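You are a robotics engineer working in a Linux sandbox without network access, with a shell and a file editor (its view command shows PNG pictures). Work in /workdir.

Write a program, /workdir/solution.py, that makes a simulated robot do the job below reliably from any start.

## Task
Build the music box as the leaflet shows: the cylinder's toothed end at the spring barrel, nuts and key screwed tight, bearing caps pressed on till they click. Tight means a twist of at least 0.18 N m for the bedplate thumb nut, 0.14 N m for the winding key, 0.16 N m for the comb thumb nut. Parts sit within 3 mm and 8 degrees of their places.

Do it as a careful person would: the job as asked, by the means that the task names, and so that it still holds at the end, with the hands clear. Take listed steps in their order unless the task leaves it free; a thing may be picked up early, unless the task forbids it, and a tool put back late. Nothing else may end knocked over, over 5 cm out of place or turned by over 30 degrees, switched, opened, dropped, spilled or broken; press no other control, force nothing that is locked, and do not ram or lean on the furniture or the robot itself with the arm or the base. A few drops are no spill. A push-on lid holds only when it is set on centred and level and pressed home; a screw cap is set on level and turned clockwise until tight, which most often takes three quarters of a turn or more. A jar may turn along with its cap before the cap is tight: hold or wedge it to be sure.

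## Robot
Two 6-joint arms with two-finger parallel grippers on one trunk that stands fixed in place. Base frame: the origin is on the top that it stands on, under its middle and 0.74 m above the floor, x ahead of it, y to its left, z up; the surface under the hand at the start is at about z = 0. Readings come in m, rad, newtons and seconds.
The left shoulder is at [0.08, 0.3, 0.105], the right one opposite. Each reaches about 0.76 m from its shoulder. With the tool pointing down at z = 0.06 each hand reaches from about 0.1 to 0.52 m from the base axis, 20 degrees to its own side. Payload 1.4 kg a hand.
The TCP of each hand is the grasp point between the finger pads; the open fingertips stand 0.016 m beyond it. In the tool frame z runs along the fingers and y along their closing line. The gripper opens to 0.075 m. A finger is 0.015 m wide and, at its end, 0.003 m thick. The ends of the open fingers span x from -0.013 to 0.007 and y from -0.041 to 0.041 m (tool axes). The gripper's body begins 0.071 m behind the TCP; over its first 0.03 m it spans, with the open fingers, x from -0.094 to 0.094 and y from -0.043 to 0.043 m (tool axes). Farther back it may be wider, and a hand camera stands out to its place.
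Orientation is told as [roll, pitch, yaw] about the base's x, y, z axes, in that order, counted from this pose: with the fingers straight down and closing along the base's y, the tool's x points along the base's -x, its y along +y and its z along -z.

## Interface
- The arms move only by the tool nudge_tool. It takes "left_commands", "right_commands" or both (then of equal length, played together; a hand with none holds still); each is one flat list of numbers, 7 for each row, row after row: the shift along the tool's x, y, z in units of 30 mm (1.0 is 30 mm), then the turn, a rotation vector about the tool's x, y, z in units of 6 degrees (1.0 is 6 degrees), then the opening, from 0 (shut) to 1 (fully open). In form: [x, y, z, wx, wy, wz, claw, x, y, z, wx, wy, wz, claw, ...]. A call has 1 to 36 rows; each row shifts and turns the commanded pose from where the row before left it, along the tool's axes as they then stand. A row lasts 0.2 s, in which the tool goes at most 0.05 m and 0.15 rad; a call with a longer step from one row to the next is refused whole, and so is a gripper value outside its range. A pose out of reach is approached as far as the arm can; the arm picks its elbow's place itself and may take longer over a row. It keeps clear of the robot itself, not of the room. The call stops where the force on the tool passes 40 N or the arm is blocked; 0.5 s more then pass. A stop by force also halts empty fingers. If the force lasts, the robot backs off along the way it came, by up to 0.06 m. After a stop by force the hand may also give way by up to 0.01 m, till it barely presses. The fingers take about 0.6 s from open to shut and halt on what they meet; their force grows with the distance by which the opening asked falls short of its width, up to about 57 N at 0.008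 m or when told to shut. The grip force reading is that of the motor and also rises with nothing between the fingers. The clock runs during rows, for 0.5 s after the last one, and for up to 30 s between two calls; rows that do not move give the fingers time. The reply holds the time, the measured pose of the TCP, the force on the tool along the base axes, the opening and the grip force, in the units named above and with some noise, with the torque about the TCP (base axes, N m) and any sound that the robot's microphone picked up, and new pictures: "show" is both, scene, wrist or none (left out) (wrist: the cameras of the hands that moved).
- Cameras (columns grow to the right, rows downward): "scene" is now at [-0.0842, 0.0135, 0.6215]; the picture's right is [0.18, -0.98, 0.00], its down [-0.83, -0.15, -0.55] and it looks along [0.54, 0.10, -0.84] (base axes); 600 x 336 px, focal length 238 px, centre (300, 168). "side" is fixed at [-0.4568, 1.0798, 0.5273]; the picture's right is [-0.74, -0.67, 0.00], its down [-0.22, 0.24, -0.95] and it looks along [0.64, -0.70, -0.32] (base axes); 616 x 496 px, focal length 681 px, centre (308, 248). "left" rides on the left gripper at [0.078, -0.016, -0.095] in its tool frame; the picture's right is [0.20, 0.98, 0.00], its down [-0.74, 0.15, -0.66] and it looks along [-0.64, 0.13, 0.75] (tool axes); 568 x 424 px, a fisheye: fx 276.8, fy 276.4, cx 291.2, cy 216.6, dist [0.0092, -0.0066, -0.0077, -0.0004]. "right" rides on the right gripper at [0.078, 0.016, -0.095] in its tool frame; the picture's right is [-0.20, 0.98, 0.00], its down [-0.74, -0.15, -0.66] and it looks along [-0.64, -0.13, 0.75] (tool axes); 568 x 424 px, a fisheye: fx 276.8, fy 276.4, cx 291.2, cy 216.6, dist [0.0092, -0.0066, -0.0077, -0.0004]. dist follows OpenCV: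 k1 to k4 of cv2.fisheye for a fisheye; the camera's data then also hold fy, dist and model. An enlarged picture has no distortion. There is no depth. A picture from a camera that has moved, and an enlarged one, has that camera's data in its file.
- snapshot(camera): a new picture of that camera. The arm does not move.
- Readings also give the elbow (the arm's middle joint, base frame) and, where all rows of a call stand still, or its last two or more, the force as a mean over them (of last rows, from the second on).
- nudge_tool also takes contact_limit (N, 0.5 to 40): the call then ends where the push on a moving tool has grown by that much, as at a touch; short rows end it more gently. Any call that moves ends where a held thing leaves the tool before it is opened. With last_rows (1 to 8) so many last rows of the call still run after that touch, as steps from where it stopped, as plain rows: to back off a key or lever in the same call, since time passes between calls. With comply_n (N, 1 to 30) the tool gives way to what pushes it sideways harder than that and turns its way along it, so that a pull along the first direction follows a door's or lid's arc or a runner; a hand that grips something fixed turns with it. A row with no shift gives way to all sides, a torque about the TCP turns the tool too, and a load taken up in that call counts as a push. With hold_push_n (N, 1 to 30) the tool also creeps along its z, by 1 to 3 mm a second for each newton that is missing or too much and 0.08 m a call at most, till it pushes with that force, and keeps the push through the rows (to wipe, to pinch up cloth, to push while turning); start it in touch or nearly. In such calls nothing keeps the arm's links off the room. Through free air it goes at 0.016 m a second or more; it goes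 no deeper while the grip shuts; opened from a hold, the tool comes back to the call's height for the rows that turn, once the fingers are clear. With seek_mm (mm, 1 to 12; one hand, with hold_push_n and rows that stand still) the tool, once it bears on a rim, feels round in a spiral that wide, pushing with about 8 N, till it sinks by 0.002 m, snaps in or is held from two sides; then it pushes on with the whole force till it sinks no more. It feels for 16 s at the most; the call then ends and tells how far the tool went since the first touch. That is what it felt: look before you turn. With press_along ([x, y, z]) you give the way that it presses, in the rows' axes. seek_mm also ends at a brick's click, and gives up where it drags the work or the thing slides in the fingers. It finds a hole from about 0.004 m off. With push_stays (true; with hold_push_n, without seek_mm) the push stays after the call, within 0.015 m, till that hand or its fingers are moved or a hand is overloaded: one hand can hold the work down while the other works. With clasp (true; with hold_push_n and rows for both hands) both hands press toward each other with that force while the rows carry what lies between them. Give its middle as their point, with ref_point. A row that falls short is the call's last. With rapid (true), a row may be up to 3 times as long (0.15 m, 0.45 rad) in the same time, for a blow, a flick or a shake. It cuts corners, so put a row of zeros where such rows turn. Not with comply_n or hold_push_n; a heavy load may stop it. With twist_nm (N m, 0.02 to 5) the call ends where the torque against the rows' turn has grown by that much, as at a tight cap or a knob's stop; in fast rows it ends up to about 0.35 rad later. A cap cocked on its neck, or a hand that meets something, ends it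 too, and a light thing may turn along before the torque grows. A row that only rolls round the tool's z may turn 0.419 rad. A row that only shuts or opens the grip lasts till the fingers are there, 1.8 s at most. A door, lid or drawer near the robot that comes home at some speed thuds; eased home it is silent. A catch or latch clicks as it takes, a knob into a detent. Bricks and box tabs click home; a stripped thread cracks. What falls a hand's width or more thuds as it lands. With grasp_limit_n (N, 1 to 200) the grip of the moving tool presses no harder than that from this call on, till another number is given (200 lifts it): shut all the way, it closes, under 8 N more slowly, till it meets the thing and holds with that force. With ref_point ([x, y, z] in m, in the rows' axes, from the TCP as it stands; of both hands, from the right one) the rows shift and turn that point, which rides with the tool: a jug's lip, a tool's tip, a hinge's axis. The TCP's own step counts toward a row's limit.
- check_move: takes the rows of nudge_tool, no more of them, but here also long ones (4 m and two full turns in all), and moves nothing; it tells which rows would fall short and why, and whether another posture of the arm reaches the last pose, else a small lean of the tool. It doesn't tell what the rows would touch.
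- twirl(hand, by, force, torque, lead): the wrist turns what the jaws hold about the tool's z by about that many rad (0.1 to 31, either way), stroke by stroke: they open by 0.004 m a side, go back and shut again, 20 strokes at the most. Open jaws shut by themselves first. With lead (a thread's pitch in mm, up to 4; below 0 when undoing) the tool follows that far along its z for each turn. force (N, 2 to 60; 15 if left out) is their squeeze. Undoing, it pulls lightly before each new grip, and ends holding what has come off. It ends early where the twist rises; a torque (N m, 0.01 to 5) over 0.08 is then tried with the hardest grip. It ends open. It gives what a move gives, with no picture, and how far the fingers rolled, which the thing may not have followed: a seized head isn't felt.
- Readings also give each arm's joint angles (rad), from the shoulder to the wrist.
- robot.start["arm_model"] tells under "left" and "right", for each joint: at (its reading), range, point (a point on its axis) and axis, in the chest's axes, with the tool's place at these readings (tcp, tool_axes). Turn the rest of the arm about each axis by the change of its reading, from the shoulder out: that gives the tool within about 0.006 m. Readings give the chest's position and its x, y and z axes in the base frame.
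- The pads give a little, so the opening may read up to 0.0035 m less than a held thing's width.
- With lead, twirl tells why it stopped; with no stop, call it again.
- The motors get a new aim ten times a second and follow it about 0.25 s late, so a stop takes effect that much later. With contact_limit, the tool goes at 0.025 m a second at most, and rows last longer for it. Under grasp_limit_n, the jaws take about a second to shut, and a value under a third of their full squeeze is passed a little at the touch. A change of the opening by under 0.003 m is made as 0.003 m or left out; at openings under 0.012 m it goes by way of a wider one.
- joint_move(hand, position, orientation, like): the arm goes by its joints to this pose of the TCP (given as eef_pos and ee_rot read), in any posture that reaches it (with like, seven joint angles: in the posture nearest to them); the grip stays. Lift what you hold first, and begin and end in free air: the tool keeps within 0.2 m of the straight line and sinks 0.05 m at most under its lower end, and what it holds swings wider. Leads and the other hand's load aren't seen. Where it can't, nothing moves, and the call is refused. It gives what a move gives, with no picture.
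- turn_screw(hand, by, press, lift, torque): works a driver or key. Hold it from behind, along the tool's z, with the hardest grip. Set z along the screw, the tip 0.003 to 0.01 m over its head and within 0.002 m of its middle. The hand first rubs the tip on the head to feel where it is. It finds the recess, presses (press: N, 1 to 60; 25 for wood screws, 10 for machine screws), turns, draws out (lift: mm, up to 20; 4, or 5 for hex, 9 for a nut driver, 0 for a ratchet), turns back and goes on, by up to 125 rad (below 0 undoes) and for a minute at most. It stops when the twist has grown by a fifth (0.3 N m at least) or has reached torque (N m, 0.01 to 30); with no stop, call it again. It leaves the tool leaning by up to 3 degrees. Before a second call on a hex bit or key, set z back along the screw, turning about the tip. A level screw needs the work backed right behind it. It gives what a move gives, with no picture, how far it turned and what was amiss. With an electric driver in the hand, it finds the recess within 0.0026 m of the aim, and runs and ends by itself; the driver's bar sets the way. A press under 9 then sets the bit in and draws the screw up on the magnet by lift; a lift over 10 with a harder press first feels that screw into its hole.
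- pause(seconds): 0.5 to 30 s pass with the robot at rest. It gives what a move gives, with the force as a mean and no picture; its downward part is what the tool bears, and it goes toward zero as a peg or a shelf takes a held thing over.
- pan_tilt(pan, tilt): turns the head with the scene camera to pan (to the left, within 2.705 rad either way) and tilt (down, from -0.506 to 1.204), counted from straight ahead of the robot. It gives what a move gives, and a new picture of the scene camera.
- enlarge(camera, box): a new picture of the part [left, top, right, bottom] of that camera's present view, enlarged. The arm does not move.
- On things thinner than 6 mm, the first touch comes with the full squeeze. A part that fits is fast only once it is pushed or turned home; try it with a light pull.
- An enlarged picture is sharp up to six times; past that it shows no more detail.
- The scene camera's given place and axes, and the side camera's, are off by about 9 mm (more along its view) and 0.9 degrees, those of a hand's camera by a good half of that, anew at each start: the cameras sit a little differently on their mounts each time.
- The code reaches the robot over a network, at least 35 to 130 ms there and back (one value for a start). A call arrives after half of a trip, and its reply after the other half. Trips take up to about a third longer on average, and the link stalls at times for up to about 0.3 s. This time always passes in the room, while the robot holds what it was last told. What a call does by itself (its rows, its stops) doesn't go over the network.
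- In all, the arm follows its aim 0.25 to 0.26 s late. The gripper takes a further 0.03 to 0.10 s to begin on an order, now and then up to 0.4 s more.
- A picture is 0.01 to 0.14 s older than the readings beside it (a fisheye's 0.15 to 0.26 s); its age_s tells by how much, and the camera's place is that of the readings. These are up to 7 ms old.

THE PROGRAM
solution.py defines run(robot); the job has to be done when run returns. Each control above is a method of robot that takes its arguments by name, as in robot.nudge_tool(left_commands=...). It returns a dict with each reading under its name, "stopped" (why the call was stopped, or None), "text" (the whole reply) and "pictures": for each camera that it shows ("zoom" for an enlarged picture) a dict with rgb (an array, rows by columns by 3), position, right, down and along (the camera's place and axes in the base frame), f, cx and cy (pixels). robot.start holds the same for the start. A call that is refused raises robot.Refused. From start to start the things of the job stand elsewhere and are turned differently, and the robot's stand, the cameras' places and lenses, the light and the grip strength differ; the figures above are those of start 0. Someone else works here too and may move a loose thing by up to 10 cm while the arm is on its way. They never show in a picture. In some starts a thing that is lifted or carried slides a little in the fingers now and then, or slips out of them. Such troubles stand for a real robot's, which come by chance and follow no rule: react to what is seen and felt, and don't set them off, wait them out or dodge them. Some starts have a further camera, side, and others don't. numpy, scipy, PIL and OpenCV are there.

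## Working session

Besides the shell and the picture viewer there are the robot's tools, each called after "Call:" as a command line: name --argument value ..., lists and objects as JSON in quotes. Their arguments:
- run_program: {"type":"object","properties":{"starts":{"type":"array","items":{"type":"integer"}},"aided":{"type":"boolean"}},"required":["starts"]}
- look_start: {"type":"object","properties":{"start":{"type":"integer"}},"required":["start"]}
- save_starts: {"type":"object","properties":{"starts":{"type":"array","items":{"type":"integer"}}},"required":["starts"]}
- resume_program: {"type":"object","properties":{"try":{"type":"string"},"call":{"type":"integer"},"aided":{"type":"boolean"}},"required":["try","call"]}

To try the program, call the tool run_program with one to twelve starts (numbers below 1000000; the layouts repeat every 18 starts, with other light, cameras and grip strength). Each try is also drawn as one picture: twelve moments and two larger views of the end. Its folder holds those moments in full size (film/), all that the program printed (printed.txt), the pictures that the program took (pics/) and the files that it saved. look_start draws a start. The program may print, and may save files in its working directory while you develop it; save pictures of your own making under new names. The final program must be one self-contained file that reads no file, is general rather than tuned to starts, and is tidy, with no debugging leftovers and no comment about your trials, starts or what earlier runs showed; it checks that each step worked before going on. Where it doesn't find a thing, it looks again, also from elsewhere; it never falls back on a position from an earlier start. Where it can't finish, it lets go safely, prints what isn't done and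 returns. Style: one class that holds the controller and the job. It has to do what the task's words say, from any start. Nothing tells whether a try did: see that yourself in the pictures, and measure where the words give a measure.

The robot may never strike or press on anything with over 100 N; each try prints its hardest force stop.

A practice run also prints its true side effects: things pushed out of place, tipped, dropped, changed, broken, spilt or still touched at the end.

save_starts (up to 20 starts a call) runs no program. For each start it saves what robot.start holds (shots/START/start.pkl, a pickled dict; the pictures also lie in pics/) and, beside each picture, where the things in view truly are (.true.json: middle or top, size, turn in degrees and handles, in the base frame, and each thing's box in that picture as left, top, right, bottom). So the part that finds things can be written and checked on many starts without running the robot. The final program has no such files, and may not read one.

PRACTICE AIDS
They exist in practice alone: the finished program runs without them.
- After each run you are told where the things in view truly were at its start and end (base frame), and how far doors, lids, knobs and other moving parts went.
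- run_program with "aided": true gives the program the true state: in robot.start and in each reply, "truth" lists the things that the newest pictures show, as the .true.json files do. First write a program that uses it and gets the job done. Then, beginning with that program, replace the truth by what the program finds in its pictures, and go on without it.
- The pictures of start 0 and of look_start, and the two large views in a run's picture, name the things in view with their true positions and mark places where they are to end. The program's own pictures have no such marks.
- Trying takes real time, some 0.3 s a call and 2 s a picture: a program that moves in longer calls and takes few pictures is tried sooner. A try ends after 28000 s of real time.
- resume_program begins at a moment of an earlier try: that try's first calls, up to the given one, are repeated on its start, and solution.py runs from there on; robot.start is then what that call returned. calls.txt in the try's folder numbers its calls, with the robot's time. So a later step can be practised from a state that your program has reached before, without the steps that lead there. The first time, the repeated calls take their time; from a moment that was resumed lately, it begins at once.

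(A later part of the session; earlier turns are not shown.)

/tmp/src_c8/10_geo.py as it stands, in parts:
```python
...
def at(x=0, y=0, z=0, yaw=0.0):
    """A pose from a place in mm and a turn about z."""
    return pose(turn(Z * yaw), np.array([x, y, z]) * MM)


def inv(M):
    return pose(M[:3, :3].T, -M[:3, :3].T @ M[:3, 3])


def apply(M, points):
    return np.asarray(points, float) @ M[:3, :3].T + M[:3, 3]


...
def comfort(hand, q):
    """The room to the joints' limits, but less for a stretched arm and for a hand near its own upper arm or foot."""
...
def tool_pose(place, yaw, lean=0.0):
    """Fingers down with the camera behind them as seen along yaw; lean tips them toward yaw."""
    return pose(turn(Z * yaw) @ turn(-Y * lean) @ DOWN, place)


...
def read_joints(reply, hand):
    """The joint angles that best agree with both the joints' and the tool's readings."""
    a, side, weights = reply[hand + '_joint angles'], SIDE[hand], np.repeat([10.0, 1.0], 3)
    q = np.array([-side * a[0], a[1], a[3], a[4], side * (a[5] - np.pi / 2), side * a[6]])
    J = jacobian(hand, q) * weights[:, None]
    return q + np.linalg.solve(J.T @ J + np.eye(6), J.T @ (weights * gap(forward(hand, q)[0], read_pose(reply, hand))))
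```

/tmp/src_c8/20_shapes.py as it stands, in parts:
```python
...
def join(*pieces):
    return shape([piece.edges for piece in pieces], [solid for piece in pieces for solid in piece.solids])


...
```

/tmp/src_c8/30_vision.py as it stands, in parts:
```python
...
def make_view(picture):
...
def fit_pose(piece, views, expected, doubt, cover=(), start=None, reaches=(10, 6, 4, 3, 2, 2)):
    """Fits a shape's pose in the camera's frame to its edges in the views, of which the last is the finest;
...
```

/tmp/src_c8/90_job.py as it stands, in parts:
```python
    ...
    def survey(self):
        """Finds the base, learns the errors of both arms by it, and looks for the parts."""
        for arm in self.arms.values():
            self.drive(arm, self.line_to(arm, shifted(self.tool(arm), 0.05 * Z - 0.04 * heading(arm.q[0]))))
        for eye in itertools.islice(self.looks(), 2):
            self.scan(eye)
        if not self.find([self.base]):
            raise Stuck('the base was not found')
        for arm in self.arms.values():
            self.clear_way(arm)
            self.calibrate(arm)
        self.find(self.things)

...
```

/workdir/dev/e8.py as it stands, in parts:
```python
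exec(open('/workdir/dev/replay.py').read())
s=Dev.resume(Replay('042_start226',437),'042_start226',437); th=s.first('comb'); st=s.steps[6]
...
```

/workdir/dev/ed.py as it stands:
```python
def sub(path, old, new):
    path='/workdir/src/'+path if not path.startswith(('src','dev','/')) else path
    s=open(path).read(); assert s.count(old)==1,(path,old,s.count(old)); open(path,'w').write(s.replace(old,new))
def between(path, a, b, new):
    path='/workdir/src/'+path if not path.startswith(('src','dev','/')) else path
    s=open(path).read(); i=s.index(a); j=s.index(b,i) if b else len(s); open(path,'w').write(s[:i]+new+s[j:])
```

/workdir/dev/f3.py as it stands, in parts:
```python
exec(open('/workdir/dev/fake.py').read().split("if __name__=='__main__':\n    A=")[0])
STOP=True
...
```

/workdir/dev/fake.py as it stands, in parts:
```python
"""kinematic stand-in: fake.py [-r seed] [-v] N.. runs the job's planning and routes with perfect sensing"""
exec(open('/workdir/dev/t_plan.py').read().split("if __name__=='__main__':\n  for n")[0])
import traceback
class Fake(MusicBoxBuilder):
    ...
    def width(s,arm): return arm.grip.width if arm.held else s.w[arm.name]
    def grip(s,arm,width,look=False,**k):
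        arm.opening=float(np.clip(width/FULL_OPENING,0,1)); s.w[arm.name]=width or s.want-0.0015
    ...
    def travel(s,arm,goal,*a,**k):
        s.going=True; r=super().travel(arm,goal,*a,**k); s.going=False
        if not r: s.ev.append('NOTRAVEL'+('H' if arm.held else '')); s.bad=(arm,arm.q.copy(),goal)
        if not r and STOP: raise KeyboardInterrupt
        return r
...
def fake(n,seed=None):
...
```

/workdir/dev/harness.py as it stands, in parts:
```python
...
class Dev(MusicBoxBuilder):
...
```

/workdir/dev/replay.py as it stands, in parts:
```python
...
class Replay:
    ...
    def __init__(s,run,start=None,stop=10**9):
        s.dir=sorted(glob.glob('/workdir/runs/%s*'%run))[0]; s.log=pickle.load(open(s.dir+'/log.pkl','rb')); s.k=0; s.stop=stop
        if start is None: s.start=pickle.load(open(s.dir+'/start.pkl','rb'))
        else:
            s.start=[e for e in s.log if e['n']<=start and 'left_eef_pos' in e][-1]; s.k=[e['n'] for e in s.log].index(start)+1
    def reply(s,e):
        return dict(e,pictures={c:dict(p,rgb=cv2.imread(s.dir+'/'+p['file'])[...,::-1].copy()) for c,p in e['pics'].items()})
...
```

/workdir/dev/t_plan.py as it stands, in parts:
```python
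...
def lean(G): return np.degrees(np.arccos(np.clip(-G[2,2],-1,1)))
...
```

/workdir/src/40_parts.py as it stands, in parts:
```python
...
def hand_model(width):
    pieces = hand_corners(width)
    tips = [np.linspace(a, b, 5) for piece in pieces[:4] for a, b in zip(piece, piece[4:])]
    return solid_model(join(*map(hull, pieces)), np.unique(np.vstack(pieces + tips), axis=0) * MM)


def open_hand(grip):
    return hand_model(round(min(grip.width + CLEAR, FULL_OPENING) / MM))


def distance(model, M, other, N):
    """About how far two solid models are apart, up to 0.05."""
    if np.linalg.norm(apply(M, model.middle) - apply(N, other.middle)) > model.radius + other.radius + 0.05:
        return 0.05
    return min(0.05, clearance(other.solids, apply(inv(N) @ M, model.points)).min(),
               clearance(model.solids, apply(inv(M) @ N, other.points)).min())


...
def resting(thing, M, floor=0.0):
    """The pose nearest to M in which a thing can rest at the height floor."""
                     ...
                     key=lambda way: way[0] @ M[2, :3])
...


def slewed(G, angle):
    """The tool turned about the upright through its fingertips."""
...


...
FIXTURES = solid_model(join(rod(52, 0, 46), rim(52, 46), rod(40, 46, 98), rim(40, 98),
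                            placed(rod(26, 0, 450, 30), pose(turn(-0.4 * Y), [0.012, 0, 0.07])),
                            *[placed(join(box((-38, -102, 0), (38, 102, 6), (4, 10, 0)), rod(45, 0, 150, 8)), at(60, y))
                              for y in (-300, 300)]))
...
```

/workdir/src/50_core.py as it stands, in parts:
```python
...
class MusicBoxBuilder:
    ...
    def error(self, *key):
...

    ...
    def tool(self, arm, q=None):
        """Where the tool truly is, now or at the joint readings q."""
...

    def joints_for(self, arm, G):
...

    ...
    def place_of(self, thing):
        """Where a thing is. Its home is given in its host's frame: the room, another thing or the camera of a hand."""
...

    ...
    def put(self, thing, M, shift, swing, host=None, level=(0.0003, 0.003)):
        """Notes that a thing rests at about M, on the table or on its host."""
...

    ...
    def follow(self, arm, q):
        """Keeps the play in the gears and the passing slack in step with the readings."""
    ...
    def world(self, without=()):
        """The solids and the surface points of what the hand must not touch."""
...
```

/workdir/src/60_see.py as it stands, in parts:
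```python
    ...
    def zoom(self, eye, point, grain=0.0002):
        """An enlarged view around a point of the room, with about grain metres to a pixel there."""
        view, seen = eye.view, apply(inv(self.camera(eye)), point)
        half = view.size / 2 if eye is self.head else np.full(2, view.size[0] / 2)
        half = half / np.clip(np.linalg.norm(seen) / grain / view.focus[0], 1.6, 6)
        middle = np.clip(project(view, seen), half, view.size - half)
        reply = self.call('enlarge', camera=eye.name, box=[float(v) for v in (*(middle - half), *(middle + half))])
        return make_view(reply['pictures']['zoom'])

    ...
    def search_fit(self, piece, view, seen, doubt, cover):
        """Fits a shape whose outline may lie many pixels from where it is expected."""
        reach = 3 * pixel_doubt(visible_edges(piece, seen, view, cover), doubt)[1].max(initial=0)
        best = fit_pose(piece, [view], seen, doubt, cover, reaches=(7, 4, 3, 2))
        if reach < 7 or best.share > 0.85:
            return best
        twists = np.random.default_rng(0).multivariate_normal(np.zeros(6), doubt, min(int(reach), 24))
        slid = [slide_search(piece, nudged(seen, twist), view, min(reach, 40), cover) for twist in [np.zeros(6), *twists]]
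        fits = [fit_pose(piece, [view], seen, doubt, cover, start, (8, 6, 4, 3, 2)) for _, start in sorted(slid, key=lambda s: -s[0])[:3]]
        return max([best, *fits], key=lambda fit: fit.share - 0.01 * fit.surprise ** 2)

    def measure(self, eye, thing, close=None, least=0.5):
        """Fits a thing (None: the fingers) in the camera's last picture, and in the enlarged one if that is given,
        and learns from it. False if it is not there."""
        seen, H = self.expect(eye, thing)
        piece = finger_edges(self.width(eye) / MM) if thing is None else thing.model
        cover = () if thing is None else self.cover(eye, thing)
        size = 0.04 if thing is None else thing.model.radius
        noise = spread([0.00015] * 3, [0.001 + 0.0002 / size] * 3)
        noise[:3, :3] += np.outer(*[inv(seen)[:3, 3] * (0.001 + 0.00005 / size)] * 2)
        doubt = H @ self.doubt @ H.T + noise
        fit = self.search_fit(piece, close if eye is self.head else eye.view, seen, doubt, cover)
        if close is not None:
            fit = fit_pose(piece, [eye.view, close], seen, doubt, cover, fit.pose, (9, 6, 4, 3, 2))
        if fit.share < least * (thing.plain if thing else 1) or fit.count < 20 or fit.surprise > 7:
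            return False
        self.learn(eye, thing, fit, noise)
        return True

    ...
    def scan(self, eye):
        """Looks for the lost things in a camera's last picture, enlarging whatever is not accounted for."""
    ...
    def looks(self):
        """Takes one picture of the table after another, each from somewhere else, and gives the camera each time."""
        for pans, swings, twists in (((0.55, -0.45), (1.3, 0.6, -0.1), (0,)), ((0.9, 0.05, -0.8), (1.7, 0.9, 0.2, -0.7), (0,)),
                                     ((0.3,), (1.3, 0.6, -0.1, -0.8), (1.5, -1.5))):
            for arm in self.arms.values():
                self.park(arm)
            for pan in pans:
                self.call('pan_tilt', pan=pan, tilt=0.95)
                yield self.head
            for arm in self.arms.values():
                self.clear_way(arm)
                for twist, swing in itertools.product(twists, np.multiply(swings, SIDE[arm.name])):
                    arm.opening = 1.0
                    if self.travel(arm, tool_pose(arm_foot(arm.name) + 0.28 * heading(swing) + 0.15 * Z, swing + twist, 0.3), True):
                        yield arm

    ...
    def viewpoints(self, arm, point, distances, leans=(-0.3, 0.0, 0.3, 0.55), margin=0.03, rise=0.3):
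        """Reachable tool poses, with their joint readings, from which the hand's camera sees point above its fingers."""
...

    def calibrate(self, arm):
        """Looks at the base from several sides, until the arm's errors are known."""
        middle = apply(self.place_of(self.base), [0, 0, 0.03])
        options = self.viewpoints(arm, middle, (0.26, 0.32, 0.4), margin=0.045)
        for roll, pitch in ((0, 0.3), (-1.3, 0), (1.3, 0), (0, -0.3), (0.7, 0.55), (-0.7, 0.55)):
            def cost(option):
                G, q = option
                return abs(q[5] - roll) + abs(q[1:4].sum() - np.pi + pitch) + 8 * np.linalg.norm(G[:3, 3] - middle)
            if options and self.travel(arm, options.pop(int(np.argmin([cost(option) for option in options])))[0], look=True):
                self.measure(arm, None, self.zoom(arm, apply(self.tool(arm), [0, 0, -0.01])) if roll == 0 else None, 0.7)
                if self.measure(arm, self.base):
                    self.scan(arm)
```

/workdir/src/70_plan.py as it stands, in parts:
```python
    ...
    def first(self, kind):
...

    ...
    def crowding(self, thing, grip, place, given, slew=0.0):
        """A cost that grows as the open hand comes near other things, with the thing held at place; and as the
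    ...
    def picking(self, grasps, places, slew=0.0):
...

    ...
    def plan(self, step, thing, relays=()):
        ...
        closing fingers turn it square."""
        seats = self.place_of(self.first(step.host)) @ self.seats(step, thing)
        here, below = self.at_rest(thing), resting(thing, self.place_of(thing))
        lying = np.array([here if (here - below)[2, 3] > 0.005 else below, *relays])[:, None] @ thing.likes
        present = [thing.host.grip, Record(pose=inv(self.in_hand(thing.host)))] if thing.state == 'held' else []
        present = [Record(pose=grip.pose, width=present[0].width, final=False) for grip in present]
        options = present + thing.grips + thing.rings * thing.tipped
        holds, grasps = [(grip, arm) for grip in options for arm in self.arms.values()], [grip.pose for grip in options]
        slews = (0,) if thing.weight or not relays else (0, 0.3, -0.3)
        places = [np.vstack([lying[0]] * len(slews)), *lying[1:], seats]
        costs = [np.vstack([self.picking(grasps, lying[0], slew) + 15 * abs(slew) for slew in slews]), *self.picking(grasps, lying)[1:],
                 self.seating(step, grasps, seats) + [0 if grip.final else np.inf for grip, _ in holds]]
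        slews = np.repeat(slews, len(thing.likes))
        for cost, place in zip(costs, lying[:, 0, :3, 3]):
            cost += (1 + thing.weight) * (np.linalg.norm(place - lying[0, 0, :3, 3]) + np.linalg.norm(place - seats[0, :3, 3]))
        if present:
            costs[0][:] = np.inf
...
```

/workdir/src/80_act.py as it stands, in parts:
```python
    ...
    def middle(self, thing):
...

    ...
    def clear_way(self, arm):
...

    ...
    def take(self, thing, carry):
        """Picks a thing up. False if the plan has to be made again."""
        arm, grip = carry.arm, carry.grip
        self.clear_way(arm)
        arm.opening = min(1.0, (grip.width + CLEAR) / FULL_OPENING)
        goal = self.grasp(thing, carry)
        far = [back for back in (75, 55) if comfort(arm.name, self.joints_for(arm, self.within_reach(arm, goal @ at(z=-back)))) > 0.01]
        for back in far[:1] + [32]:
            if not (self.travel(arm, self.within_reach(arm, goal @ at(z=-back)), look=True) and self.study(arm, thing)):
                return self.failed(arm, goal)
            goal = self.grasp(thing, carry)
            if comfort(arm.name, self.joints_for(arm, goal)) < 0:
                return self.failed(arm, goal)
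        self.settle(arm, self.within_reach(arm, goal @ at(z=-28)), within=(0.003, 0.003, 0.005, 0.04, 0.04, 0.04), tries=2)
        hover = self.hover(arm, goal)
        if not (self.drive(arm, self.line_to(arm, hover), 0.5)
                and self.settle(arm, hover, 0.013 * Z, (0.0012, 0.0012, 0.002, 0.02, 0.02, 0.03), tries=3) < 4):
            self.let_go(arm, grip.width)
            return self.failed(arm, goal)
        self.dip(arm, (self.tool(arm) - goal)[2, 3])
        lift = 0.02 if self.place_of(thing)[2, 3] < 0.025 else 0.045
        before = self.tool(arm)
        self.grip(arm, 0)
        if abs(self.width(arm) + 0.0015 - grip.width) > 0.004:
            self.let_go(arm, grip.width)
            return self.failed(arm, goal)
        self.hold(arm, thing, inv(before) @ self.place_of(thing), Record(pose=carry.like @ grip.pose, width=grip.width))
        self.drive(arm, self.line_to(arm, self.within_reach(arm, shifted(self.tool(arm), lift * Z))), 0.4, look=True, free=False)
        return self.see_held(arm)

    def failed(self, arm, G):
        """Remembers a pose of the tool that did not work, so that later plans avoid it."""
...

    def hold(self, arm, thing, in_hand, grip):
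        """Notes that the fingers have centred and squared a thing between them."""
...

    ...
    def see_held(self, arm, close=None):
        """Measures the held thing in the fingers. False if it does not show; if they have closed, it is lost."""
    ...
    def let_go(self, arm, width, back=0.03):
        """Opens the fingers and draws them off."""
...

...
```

View /workdir/dev/m1.png

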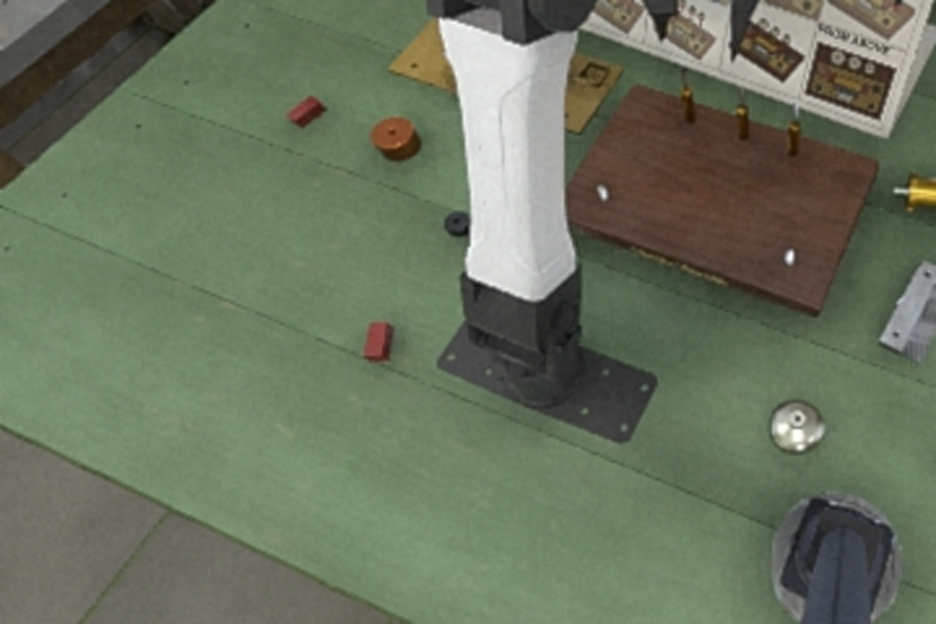

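```bash
cd /workdir/dev && python3 - <<'E'
from ed import *
sub('70_plan.py','(0, 0.3, -0.3)','(0, 0.3, -0.3, 0.6, -0.6)')
sub('80_act.py','''        if abs(self.width(arm) + 0.0015 - grip.width) > 0.004:
            self.let_go(arm, grip.width)
            return self.failed(arm, goal)
        self.hold(arm, thing, inv(before) @ self.place_of(thing), Record(pose=carry.like @ grip.pose, width=grip.width))
''','''        width = self.width(arm) + 0.0015
        square = abs(width - grip.width) < 0.004
        if not (square or carry.slew and width > 0.007):
            self.let_go(arm, grip.width)
            return self.failed(arm, goal)
        self.hold(arm, thing, inv(before) @ self.place_of(thing), Record(pose=carry.like @ grip.pose, width=max(width, grip.width)))
''')
sub('80_act.py','''0.4, look=True, free=False)
        return self.see_held(arm)
''','''0.4, look=True, free=False)
        return self.see_held(arm) and square
''')
E
cd /workdir && python3 dev/build.py x_full && (timeout 500 python3 -W ignore dev/fake.py 16 8 10 > /tmp/a.txt 2>&1 & timeout 500 python3 -W ignore dev/fake.py -r 1 0 1 2 3 4 5 6 7 8 > /tmp/b.txt 2>&1; wait); cat /tmp/a.txt /tmp/b.txt; grep -n "see l base\|see r base\|MISS\|FOUND.*base\|errors\|see . bedplate\|TRAVEL" runs/042_start221/trace.txt | head -40
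```

```text
16 17s (11) path 63 z 114/189 key: STUCK[[0.13, 0.37]]; middle bell: l40
8 34s (22) path 87 z 122/326 bedplate: l30 T5 l10 T5; governor: r30 Slew l0; key: l0 l55 l0 /3.8
10 35s (16) path 89 z 105/170 comb: r30 Slew; key: l0 l41 l10 /3.4
0 27s (13) path 84 z 108/171 cap: l38 Slew l10; large bell: r48
1 34s (18) path 97 z 112/174 
2 28s (14) path 84 z 108/172 key: l0 l41 l10 /3.8
3 29s (17) path 87 z 110/205 bedplate: l40; key: l0 l41 l10 /3.8; middle bell: l48
4 29s (18) path 97 z 114/223 cylinder: l10 T3; key: l55 Slew l0 /3.8
5 23s (13) path 81 z 112/173 
6 31s (17) path 102 z 106/173 key: l0 l55 l0 /3.8
7 26s (13) path 91 z 105/179 key: l0 l55 l10 /3.2
8 34s (23) path 94 z 122/353 bedplate: l40 T5 l10 T4; governor: r30 Slew l0; key: l20 l55 l0 /3.8
2:[9] FOUND scene base#0 0.50 [37.97 34.2 ]
24:[28]   see s bedplate nut#8 0.85 n81 s0.2 [ 0.   0.1 -0.1 -4.7  2.6 -0. ]
27:[31]   see l base#0 0.58 n272 s2.0 [  3.2 -14.5  -4.7 -13.6 -26.3 -66.4]
28:[31]   see l bedplate#1 0.65 n341 s3.9 [ 1.6  2.8 -1.8 -5.1 84.1  0.7]
32:[52]   see l bedplate nut#11 0.88 n78 s0.3 [ 0.2  0.6 -0.5  1.5  3.1  0. ]
37:[53]   see l base#0 0.54 n271 s4.7 [  3.1 -11.9  -0.2 -25.2   9.7   7.7]
39:[65]   see l base#0 0.56 n274 s2.8 [  1.8   0.8   3.6  12.7 -10.2  -3.4]
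43:[80]   see l base#0 0.59 n316 s1.5 [-0.5 -1.8 -0.4 -1.7 -0.8 -5.3]
45:[81]   MISS left base#0 share 0.46 n 287
47:[82]   see l base#0 0.53 n287 s1.9 [ 1.6 -1.6  1.4 -2.5 -7.1 -3.5]
49:[83] errors [ 16.  38. -18. -29.  21.  34.] [-12.  -0.  10.   8.  12.   2.] [ 4. -1.  6. 18.  5. -3.]
50:[83] errors [0. 0. 0. 0. 0. 0.] [0. 0. 0. 0. 0. 0.] [0. 0. 0. 0. 0. 0.]
54:[85]   see l bedplate#1 0.83 n613 s6.7 [  1.6   4.   -8.1 -16.2  37.7   5.8]
55:[87]   see l bedplate#1 0.88 n507 s3.6 [-0.1 -0.6 -0.1 -6.1 15.8 -1.2]
58:[95]   see l bedplate#1 0.81 n358 s1.3 [  0.   -1.1  -1.7 -11.6   2.4  -4.3]
60:[97]   see l base#0 0.47 n134 s3.1 [ 1.3 -0.3  2.9  5.3 -8.1 -3.9]
61:[97]   see l bedplate#1 0.79 n206 s0.4 [-0.   0.  -0.  -0.3 -1.4  0.5]
63:[103]   see l base#0 0.47 n150 s1.3 [ 0.7 -0.5 -0.1  0.3 -0.2  1.4]
64:[103]   see l bedplate#1 0.81 n232 s0.4 [-0.  -0.   0.1 -0.6 -0.7  0.4]
66:[108]   see l base#0 0.52 n143 s0.8 [ 0.1 -0.2  0.2  1.9 -0.1  0. ]
67:[108]   see l bedplate#1 0.81 n229 s0.2 [ 0.  -0.   0.  -0.3 -0.6  0.1]
73:[115]   see l base#0 0.53 n417 s1.8 [ 0.1 -1.1 -0.2 -1.7  2.8  2.6]
74:[115]   see l bedplate#1 0.78 n498 s4.3 [ 0.1 -0.1 -4.3  8.2 64.4 -4. ]
80:[117]   see l bedplate nut#8 0.80 n163 s2.6 [ 0.7 -5.1  1.1 -2.1  8.8 -2.5]
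81:[119]   MISS left bedplate nut#8 share 0.00 n 81
82:[123]   see l bedplate nut#8 0.96 n81 s0.2 [ 0.1  0.2 -0.4 -0.4  1.3  0. ]
88:[125]   see l bedplate nut#8 0.82 n161 s0.5 [ 0.5  0.3  0.3 -1.1  5.5  0. ]
89:[127]   see l bedplate nut#8 0.77 n161 s0.9 [-0.7  0.8 -0.2 -1.8  3.7  1. ]
92:[133]   see l bedplate nut#8 0.91 n115 s1.0 [ -0.6   0.3   0.2 -12.4  12.4   0.1]
94:[135]   see l base#0 0.64 n97 s0.9 [-0.1 -1.1 -0.4 -1.7  1.3 -2.1]
95:[135]   see l bedplate#1 0.62 n184 s2.3 [ 0.7 -0.1  1.   1.1 -6.7 -5.6]
96:[135]   see l bedplate nut#8 0.89 n115 s0.6 [-0.2  0.1 -0.2 -4.4  7.9  0. ]
98:[141]   see l base#0 0.67 n90 s0.8 [-0.7 -0.6 -0.3 -1.2  2.2 -0.8]
99:[141]   see l bedplate#1 0.64 n183 s1.7 [ 0.4 -0.1  0.8  1.1 -5.2 -2.1]
100:[141]   see l bedplate nut#8 0.89 n115 s0.5 [-0.1  0.  -0.1 -3.2  7.5 -0.1]
106:[148]   see l base#0 0.80 n115 s1.5 [-0.9 -1.1 -0.8 -2.3  4.   2.1]
107:[148]   see l bedplate#1 0.63 n163 s1.9 [ 0.2  0.4  0.4  1.9 -2.9 -0.8]
108:[148]   see l bedplate nut#8 0.75 n162 s2.1 [ 1.6  1.1  0.6 -4.7 22.6 -0.2]
110:[150]   see l base#0 0.76 n86 s1.7 [-1.5 -1.6 -0.9 -2.5  5.6 -1.1]
111:[150]   see l bedplate#1 0.63 n170 s2.2 [ 0.2  0.4  0.7 -0.2 -1.9 -3.1]
```

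```bash
cd /workdir && sed -n 1,30p runs/042_start221/trace.txt | cut -c1-110 | grep -v "FOUND scene [^b]"; S=500 C=3 python3 -W ignore dev/show.py 042_start221 9 31 53 80 115 82; cat > /tmp/s.py <<'E'
import glob,re,numpy as np
for r in sorted(glob.glob('/workdir/runs/04[12]*')):
    T=open(r+'/trace.txt').read(); a=T[:T.index('SURVEY')]
    print(r[-3:],re.findall(r'FOUND (\w)\w+ base#0 ([\d.]+)',a),' '.join('%s%s/%s'%m for m in re.findall(r'see (\w) (?:base#0|fingers) ([\d.]+) n\d+ s([\d.]+)',a)),len(re.findall('MISS \w+ base',a)))
E
python3 -W ignore /tmp/s.py
```

```text
[9]   see s base#0 0.71 n300 s1.6 [ 2.2  1.4 -2.9 -7.5 37.7 -0.1]
[9] FOUND scene base#0 0.50 [37.97 34.2 ]
[23]   see s comb nut#10 0.80 n77 s0.2 [ 0.3  0.  -0.5 -0.   2.8 -0. ]
[23]   see s small bell#16 0.97 n90 s0.3 [-0.4 -0.2  1.   6.  -5.8  0. ]
[23]   see s comb nut#13 0.86 n78 s0.7 [-0.1  0.   0.1 -0.5 17.  -0. ]
[23]   see s middle bell#15 0.96 n90 s0.3 [-0.8  0.1  1.4  3.5  0.5  0. ]
[23]   see s cap#9 0.93 n74 s2.2 [ 0.5  1.3 -1.7 -6.6 -7.8 -0. ]
[23]   see s governor#4 0.86 n89 s1.7 [ -0.5  -0.1   0.7   6.6 -14.7   0. ]
[23]   see s fan#6 0.88 n105 s1.0 [-1.5  0.7  2.2 21.1 -4.5  0. ]
[23]   see s large bell#14 0.97 n88 s0.2 [-1.3 -0.1  2.8 -0.2 -0.5 -0. ]
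[23]   see s cylinder#2 0.79 n76 s0.5 [-1.7 -0.   1.8 -6.8  5.7 -0. ]
[23]   see s comb#3 0.95 n109 s0.7 [-3.4  0.9  3.4  6.3 15.1 -0. ]
[25]   see s base#0 0.85 n417 s1.9 [ 8.6  4.7  4.8  7.8 -2.2  6.4]
[28]   see s bedplate nut#8 0.85 n81 s0.2 [ 0.   0.1 -0.1 -4.7  2.6 -0. ]
[28] FOUND scene bedplate nut#8 0.65 [32.6  52.21]
[31]   see l fingers 0.91 n236 s1.9 [ -1.7  -5.5   6.2   5.1 -10.6  -5.6]
[31]   see l base#0 0.58 n272 s2.0 [  3.2 -14.5  -4.7 -13.6 -26.3 -66.4]
[31]   see l bedplate#1 0.65 n341 s3.9 [ 1.6  2.8 -1.8 -5.1 84.1  0.7]
[31] FOUND left bedplate#1 0.58 [43.59 66.74]
[52]   see l key#7 0.68 n139 s0.7 [-0.   0.4 -0.4 28.2 40.9  0. ]
200 [('s', '0.55')] s0.74/1.2 l0.94/1.2 l0.92/2.2 l0.95/0.4 l0.91/1.4 l0.87/0.5 l0.85/1.4 l0.95/0.5 l0.90/0.6 l0.87/0.2 l0.88/0.5 l0.93/0.2 l0.89/0.5 r0.93/2.4 r0.84/0.4 0
207 [('s', '0.59')] s0.80/3.1 l0.95/1.5 l0.95/2.1 l0.95/0.7 l0.89/1.1 l0.94/0.4 l0.92/1.5 l0.95/0.3 l0.90/0.8 l0.91/0.4 l0.92/0.3 l0.92/0.3 l0.91/0.9 r0.93/1.4 r0.92/1.6 r0.95/0.5 r0.89/1.1 r0.96/0.2 r0.90/1.8 r0.96/0.4 r0.90/0.8 r0.97/0.3 r0.90/1.0 r0.92/0.2 r0.89/0.5 0
211 [('s', '0.62')] s0.84/1.9 l0.97/1.5 l0.93/1.1 l0.93/0.5 l0.90/1.2 l0.94/0.3 l0.88/1.7 l0.97/0.2 l0.90/1.1 l0.98/0.3 l0.90/0.9 l0.93/0.3 l0.92/0.8 r0.96/1.2 r0.86/1.0 r0.97/0.4 r0.91/1.6 r0.97/0.4 r0.92/2.6 r0.94/0.4 r0.91/0.9 r0.94/0.3 r0.88/1.1 r0.97/0.3 r0.89/0.9 0
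216 [('s', '0.60')] s0.81/2.1 s0.87/2.1 l0.91/1.4 l0.90/1.8 l0.94/0.7 l0.88/1.7 l0.92/0.3 l0.87/0.8 l0.94/0.3 l0.89/1.8 l0.91/0.3 l0.88/0.8 l0.95/0.3 l0.89/0.9 r0.95/1.5 r0.85/2.2 r0.92/0.5 r0.88/1.8 r0.96/0.6 r0.89/2.2 r0.93/0.2 r0.88/0.8 r0.95/0.3 r0.85/1.4 r0.95/0.2 r0.91/0.7 0
217 [('s', '0.63')] s0.84/1.2 s0.87/1.1 l0.96/1.3 l0.90/1.5 l0.91/0.5 l0.90/1.3 l0.96/0.4 l0.90/1.7 l0.92/0.3 l0.90/0.9 l0.96/0.2 l0.92/1.0 l0.87/0.2 l0.86/1.0 r0.92/1.2 r0.91/1.0 r1.00/0.5 r0.92/1.7 r0.96/0.3 r0.88/1.1 r0.93/0.2 r0.91/0.8 r0.94/0.3 r0.87/0.7 r0.94/0.2 r0.92/0.5 0
219 [('s', '0.47')] s0.64/1.7 s0.87/3.4 l0.93/2.1 l0.95/1.4 l0.96/0.5 l0.90/1.0 l0.97/0.4 l0.89/1.3 l0.92/0.3 l0.92/1.0 l0.93/0.3 l0.80/0.7 l0.95/0.4 l0.88/1.9 r0.92/2.6 r0.90/2.1 s0.83/1.0 s0.85/0.6 0
220 [('s', '0.55')] s0.76/1.0 s0.87/1.1 l0.94/2.0 l0.91/1.1 l0.94/1.0 l0.91/0.9 l0.93/0.5 l0.86/0.7 l0.98/0.5 l0.93/0.7 l0.88/0.4 l0.89/1.1 l0.94/0.3 l0.89/0.8 r0.95/1.6 r0.84/2.1 0
221 [('s', '0.50')] s0.71/1.6 s0.85/1.9 l0.91/1.9 l0.58/2.0 l0.94/0.5 l0.54/4.7 l0.90/0.7 l0.56/2.8 l0.92/0.8 l0.59/1.5 l0.96/0.9 l0.95/0.6 l0.53/1.9 1
222 [('s', '0.53')] s0.75/0.5 s0.86/1.4 l0.91/0.3 l0.92/0.5 l0.88/0.4 l0.86/0.3 l0.94/0.5 l0.91/1.0 l0.94/0.5 l0.94/0.7 l0.92/0.3 l0.90/0.7 l0.83/0.2 l0.88/0.9 r0.97/1.4 r0.88/1.1 r0.95/0.4 r0.85/0.8 r0.91/0.3 r0.86/1.4 r0.93/0.3 r0.90/0.8 r0.93/0.4 r0.83/1.8 r0.97/0.3 r0.88/1.0 0
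224 [('s', '0.59')] s0.79/1.1 s0.90/1.8 l0.93/1.5 l0.92/0.9 l0.95/0.6 l0.92/1.0 l0.96/0.3 l0.93/1.0 l0.97/0.5 l0.93/0.8 l0.94/0.3 l0.91/0.5 l0.97/0.2 l0.91/0.3 r0.92/2.1 r0.82/1.6 0
226 [('s', '0.60')] s0.80/0.3 s0.87/1.1 l0.94/2.2 l0.84/2.2 l0.89/0.5 l0.90/1.0 l0.90/0.4 l0.90/1.5 l0.95/0.3 l0.87/1.0 l0.90/0.4 l0.88/0.8 l0.93/0.3 l0.87/0.5 r0.92/1.8 r0.92/1.7 r0.88/0.6 r0.90/2.0 r0.97/0.3 r0.89/1.6 r0.95/0.5 r0.92/0.4 r0.92/0.3 r0.92/1.5 r0.96/0.2 r0.82/0.8 0
228 [('s', '0.36')] s0.52/2.2 s0.88/1.5 l0.95/1.7 l0.94/1.4 l0.94/0.4 l0.93/1.3 l0.97/0.4 l0.88/1.7 l0.95/0.6 l0.92/0.9 l0.94/0.4 l0.83/0.6 l0.88/0.3 l0.86/1.2 r0.93/1.5 r0.92/1.0 0
230 [('s', '0.57')] s0.77/1.4 s0.87/1.3 l0.96/1.4 l0.92/1.0 l0.93/0.5 l0.90/1.0 l0.94/0.3 l0.87/1.8 l0.93/0.4 l0.87/0.7 l0.98/0.2 l0.89/0.9 l0.93/0.4 l0.89/0.8 r0.94/1.2 r0.91/1.0 r0.91/0.3 r0.90/1.5 r0.94/0.4 r0.91/1.6 r0.95/0.5 r0.91/0.7 r0.91/0.2 r0.87/1.1 r0.94/0.2 r0.87/0.6 0
```

View /workdir/dev/m1.png

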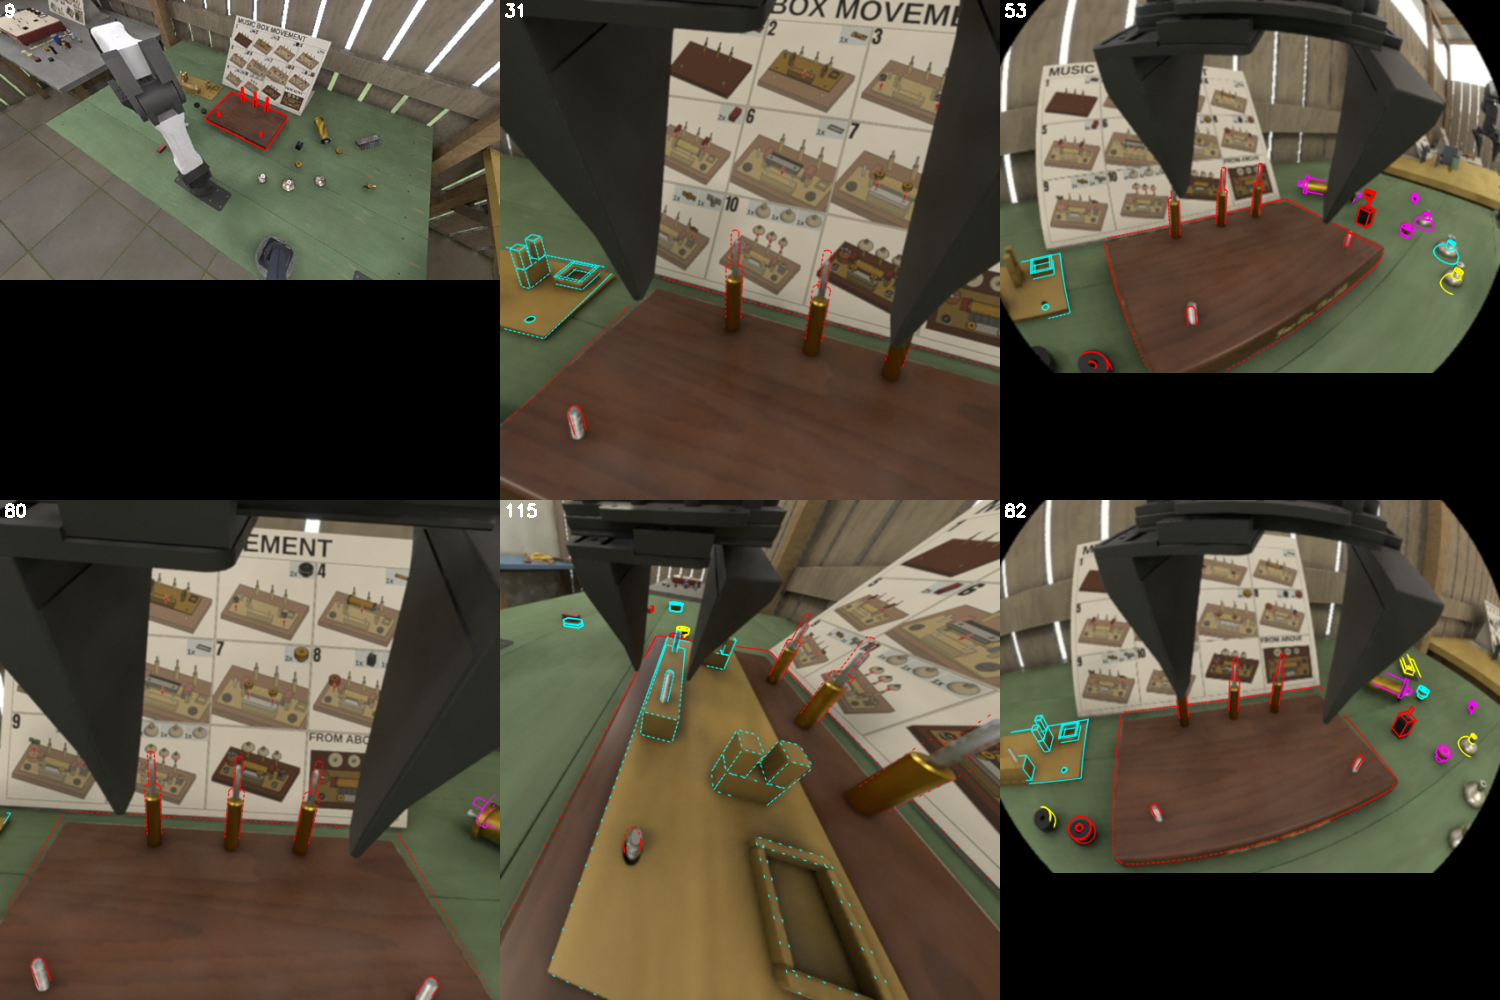

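```bash
cd /workdir && cat > dev/f4.py <<'E'
exec(open('/workdir/dev/fake.py').read().split("if __name__=='__main__':\n    A=")[0])
s=fake(16); t=s.first('key'); p=s.middle(t); a=s.arms['left']
print(s.place_of(s.base).round(3))
for built in (0,1):
  if built:
    for st in s.steps[:12]:
      th=next(x for x in s.things if x.kind==st.kind and x.state=='loose'); s.put(th,st.seat,0.001,0.01,s.first(st.host))
  W=s.world([t]); print('yaw',*['%4d'%y for y in range(-60,131,10)])
  for le in (-38,-35,-30,-25,-20,-10,0,10):
    o=''
    for y in range(-60,131,10):
        G=tool_pose(p*[1,1,0]+Z*0.007,np.radians(y),np.radians(le))@at(z=-13); c=comfort(a.name,s.joints_for(a,G))
        o+='     ' if c<-0.02 else ' %3d%s'%(1e3*min(distance(hand_model(58),G,x.model,x.place) for x in W),'*' if c>0.015 else '?')
    print('%3d'%le,o)
E
python3 -W ignore dev/f4.py
```

```text
[[-0.01  1.    0.    0.28]
 [-1.   -0.01  0.    0.23]
 [ 0.    0.    1.    0.01]
 [ 0.    0.    0.    1.  ]]
yaw  -60  -50  -40  -30  -20  -10    0   10   20   30   40   50   60   70   80   90  100  110  120  130
-38       -14? -11* -14? -14? -17? -17* -16* -10* -11* -10*  -9*   0*   3?                              
-35             -8* -12* -11? -12? -12? -11?  -8* -10*  -5*  -5*   0*   2?                              
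-30             -8*  -8*  -8?  -8? -12?  -8?  -8?  -8?  -4*   2*   2*   2?                              
-25             -5?  -4*   0?                           -2?   4?   2?                                   
-20                   0*   3?                                      2?                                   
-10                        8?                                                                           
  0                             8?                                                                      
 10                                                                                                     
yaw  -60  -50  -40  -30  -20  -10    0   10   20   30   40   50   60   70   80   90  100  110  120  130
-38       -26? -26* -20? -21? -19? -18* -16* -11* -11*  -5*   3*   3*   3?                              
-35            -21* -19* -19? -18? -16? -11? -10* -10*  -5*   3*   2*   2?                              
-30            -18* -16* -13? -11? -13? -11?  -9?  -8?  -4*   4*   2*   2?                              
-25            -17? -16*  -6?                           -2?   4?   2?                                   
-20                 -16*  -3?                                      2?                                   
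-10                        0?                                                                           
  0                             8?                                                                      
 10                                                                                                     
```

```bash
cd /workdir && cat > dev/f4.py <<'E'
exec(open('/workdir/dev/fake.py').read().split("if __name__=='__main__':\n    A=")[0])
s=fake(16); t=s.first('key'); M=resting(t,s.place_of(t))@t.likes; O=t.grips+t.rings
for st in s.steps[:12]:
    th=next(x for x in s.things if x.kind==st.kind and x.state=='loose'); s.put(th,st.seat,0.001,0.01,s.first(st.host))
for sl in (-0.45,-0.5,-0.55,-0.6,-0.7,-0.8,0.8,0.9,1.0):
    e=s.picking([g.pose for g in O],M,sl)
    for l,h in zip(*np.nonzero(np.isfinite(e))):
        g=O[h//2]; G=slewed(M[l]@g.pose,sl); 
        if h%2==0: print(sl,l,h,e[l,h].round(1),lean(G).round(),g.width,'%.1f'%s.crowding(t,g,M[l],True,sl),[(x.kind,round(d*1e3,1)) for x in s.things for d in [distance(open_hand(g),G,x.model,s.place_of(x))] if d<0.006],'fix %.1f'%(1e3*distance(open_hand(g),G,FIXTURES,at())),G[:3,2].round(2))
E
python3 -W ignore dev/f4.py | sed 's/np.float64//g' | cut -c1-150
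```

```text
-0.45 0 38 6.1 35.0 0.042 4.7 [('base', (3.5)), ('key', (5.3))] fix 2.1 [-0.32 -0.48 -0.82]
-0.45 0 54 4.4 30.0 0.026000000000000002 inf [('base', (-9.0)), ('bedplate', (-18.5)), ('cylinder', (-4.2)), ('comb', (-18.1)), ('barrel', (-10.9)), (
-0.45 0 58 6.6 38.0 0.026000000000000002 inf [('base', (-13.5)), ('bedplate', (-18.9)), ('cylinder', (-5.8)), ('comb', (-14.5)), ('barrel', (-13.0)), 
-0.5 0 38 6.1 35.0 0.042 8.5 [('base', (0.8)), ('key', (5.2))] fix 2.7 [-0.34 -0.46 -0.82]
-0.5 0 54 5.8 30.0 0.026000000000000002 inf [('base', (-9.0)), ('bedplate', (-18.3)), ('cylinder', (-4.2)), ('comb', (-17.4)), ('barrel', (-7.0)), ('k
-0.5 0 58 6.3 38.0 0.026000000000000002 inf [('base', (-12.8)), ('bedplate', (-20.0)), ('cylinder', (-6.0)), ('comb', (-14.1)), ('barrel', (-8.8)), ('
-0.55 0 38 5.3 35.0 0.042 inf [('base', (-2.0))] fix 3.4 [-0.36 -0.44 -0.82]
-0.55 0 54 5.8 30.0 0.026000000000000002 inf [('base', (-10.7)), ('bedplate', (-18.8)), ('cylinder', (-4.5)), ('comb', (-16.9)), ('barrel', (-1.9)), (
-0.55 0 58 5.9 38.0 0.026000000000000002 inf [('base', (-12.0)), ('bedplate', (-22.4)), ('cylinder', (-6.5)), ('comb', (-14.4)), ('barrel', (-1.5)), (
-0.6 0 38 4.0 35.0 0.042 inf [('base', (-4.8)), ('key', (5.6))] fix 4.2 [-0.39 -0.42 -0.82]
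-0.6 0 58 5.7 38.0 0.026000000000000002 inf [('base', (-11.0)), ('bedplate', (-22.9)), ('cylinder', (-7.4)), ('comb', (-14.6)), ('barrel', (5.8)), ('k
-0.7 0 38 3.5 35.0 0.042 inf [('base', (-6.5)), ('key', (5.4))] fix 5.9 [-0.43 -0.38 -0.82]
-0.8 0 38 4.7 35.0 0.042 inf [('base', (-10.1)), ('bedplate', (2.3))] fix 7.9 [-0.46 -0.34 -0.82]
0.8 0 54 5.6 30.0 0.026000000000000002 inf [('base', (1.2)), ('key', (-1.9))] fix 12.8 [-0.39 -0.31 -0.87]
0.8 0 58 2.7 38.0 0.026000000000000002 inf [('base', (-0.6)), ('key', (-1.9))] fix 13.1 [-0.49 -0.38 -0.79]
0.9 0 54 3.7 30.0 0.026000000000000002 inf [('key', (-1.5))] fix 12.0 [-0.36 -0.34 -0.87]
0.9 0 58 2.5 38.0 0.026000000000000002 inf [('base', (4.9)), ('key', (-1.5))] fix 12.2 [-0.45 -0.42 -0.79]
1.0 0 54 2.8 30.0 0.026000000000000002 inf [('key', (-1.7))] fix 10.9 [-0.33 -0.38 -0.87]
1.0 0 58 2.8 38.0 0.026000000000000002 inf [('key', (-1.7))] fix 11.1 [-0.4  -0.47 -0.79]
```

```bash
cd /workdir/dev && python3 - <<'E'
from ed import *
sub('70_plan.py','(0,) if thing.weight or not relays else (0, 0.3, -0.3, 0.6, -0.6)','[0] if thing.weight or not relays else [0, *np.outer([1, -1], [0.2, 0.3, 0.4, 0.47, 0.55]).flat]')
between('60_see.py','''        fits = [fit_pose(piece, [view], seen, doubt, cover, start, (8, 6, 4, 3, 2)) for _''','    def measure(','''        for _, start in sorted(slid, key=lambda pair: -pair[0])[:10]:
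            fit = fit_pose(piece, [view], seen, doubt, cover, start, (8, 6, 4, 3, 2))
            best = max(best, fit, key=lambda fit: fit.share - 0.01 * fit.surprise ** 2)
            if best.share > 0.85:
                break
        return best

''')
between('60_see.py','    def calibrate(',None,'''    def calibrate(self, arm):
        """Looks at the largest thing in reach from several sides, until the arm's errors are known."""
        self.clear_way(arm)
        arm.opening = 1.0
        for thing in sorted([thing for thing in self.things if thing.state == 'loose'], key=lambda thing: -thing.model.radius):
            middle = self.middle(thing) * [1, 1, 0.6]
            options = self.viewpoints(arm, middle, (0.26, 0.32, 0.4), margin=0.045)
            if len(options) > 8:
                break
        for roll, pitch in ((0, 0.3), (-1.3, 0), (1.3, 0), (0, -0.3), (0.7, 0.55), (-0.7, 0.55)):
            def cost(option):
                G, q = option
                return abs(q[5] - roll) + abs(q[1:4].sum() - np.pi + pitch) + 8 * np.linalg.norm(G[:3, 3] - middle)
            if options and self.travel(arm, options.pop(int(np.argmin([cost(option) for option in options])))[0], look=True):
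                self.measure(arm, None, self.zoom(arm, apply(self.tool(arm), [0, 0, -0.01])) if roll == 0 else None, 0.7)
                if self.measure(arm, thing, None if thing is self.base else self.zoom(arm, middle, 0.0005), 0.72):
                    self.scan(arm)
''')
sub('90_job.py','''            self.clear_way(arm)
            self.calibrate(arm)''','''            self.calibrate(arm)''')
E
cd /workdir && python3 dev/build.py x_full && cat > dev/f5.py <<'E'
exec(open('/workdir/dev/replay.py').read())
r=Replay('042_start221'); s=Dev(r)
# state as logged just before call 31, then the base fit in that picture
L={e['n']:e for e in r.log}
T={t.name:t for t in s.things}
e=L[28]
for a,(st,M) in e['things'].items(): s.put(next(t for t in s.things if t.kind==a[0] and t.state=='lost'),M,0.009,0.016)
for n in (30,53,65,80,81,82):
    k=max(j for j in L if j<=n and 'left_eef_pos' in L[j]); rep=r.reply(L[k]); s.reading=rep
    for arm in s.arms.values(): s.follow(arm,read_joints(rep,arm.name))
    arm=s.arms['left']; arm.view=make_view(rep['pictures']['left']); t=time.time()
    s.measure(arm,None,None,0.7); ok=s.measure(arm,s.base,None,0.72); print(k,ok,'%.2f s%.1f %.1fs'%(s._fit.share,s._fit.surprise,time.time()-t))
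print(*[(s.error('left', k) * 1e3).round(0) for k in ('joints', 'foot', 'mount')])
E
python3 -W ignore dev/f5.py; timeout 300 python3 -W ignore dev/fake.py 16
```

```text
16 20s (11) path 73 z 109/189 key: l35 Slew l55 l0 /3.8; middle bell: l40Traceback (most recent call last):
  File "/workdir/dev/f5.py", line 12, in <module>
    s.measure(arm,None,None,0.7); ok=s.measure(arm,s.base,None,0.72); print(k,ok,'%.2f s%.1f %.1fs'%(s._fit.share,s._fit.surprise,time.time()-t))
    ~~~~~~~~~^^^^^^^^^^^^^^^^^^^
  File "solution.py", line 2022, in measure
  File "solution.py", line 1190, in measure
  File "solution.py", line 2018, in learn
IndexError: list index out of range
```

```bash
cd /workdir && sed -i 's/^T={t.name.*/LOG.append({})/' dev/f5.py && python3 -W ignore dev/f5.py; grep errors runs/042_start22[02]/trace.txt | cut -d: -f2
```

```text
30 True 0.93 s2.0 0.3s
53 True 0.81 s1.4 0.3s
65 True 0.85 s1.5 0.3s
79 True 0.91 s0.7 0.0s
81 True 0.77 s1.6 0.2s
82 True 0.91 s0.5 0.0s
[  3.  -1.  -6. -53.  28.  54.] [-15.   1.   2.  -2.   1.   2.] [ 5. -2.  6. 12.  5. -4.]
[113] errors [  2.   4.  -8. -24.   4.  33.] [-9.  2.  3. -2.  0.  1.] [ -1.  -2.   1.   1.  -2. -18.]
[113] errors [ -3.   2.   6.  44.  44. -43.] [ 5. -3. -1.  2.  2. -0.] [-3. -1. -7.  3.  2. -3.]
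[91] errors [ 2.  1.  2. 22. -6.  7.] [ 4. -0.  1.  0. -1.  0.] [ 0.  1.  1. -2.  2.  1.]
[91] errors [-1. 15. -1. 11. -9. 41.] [-2.  1.  1. -3. -2. -0.] [-0. -1. -8.  1.  2.  1.]
```

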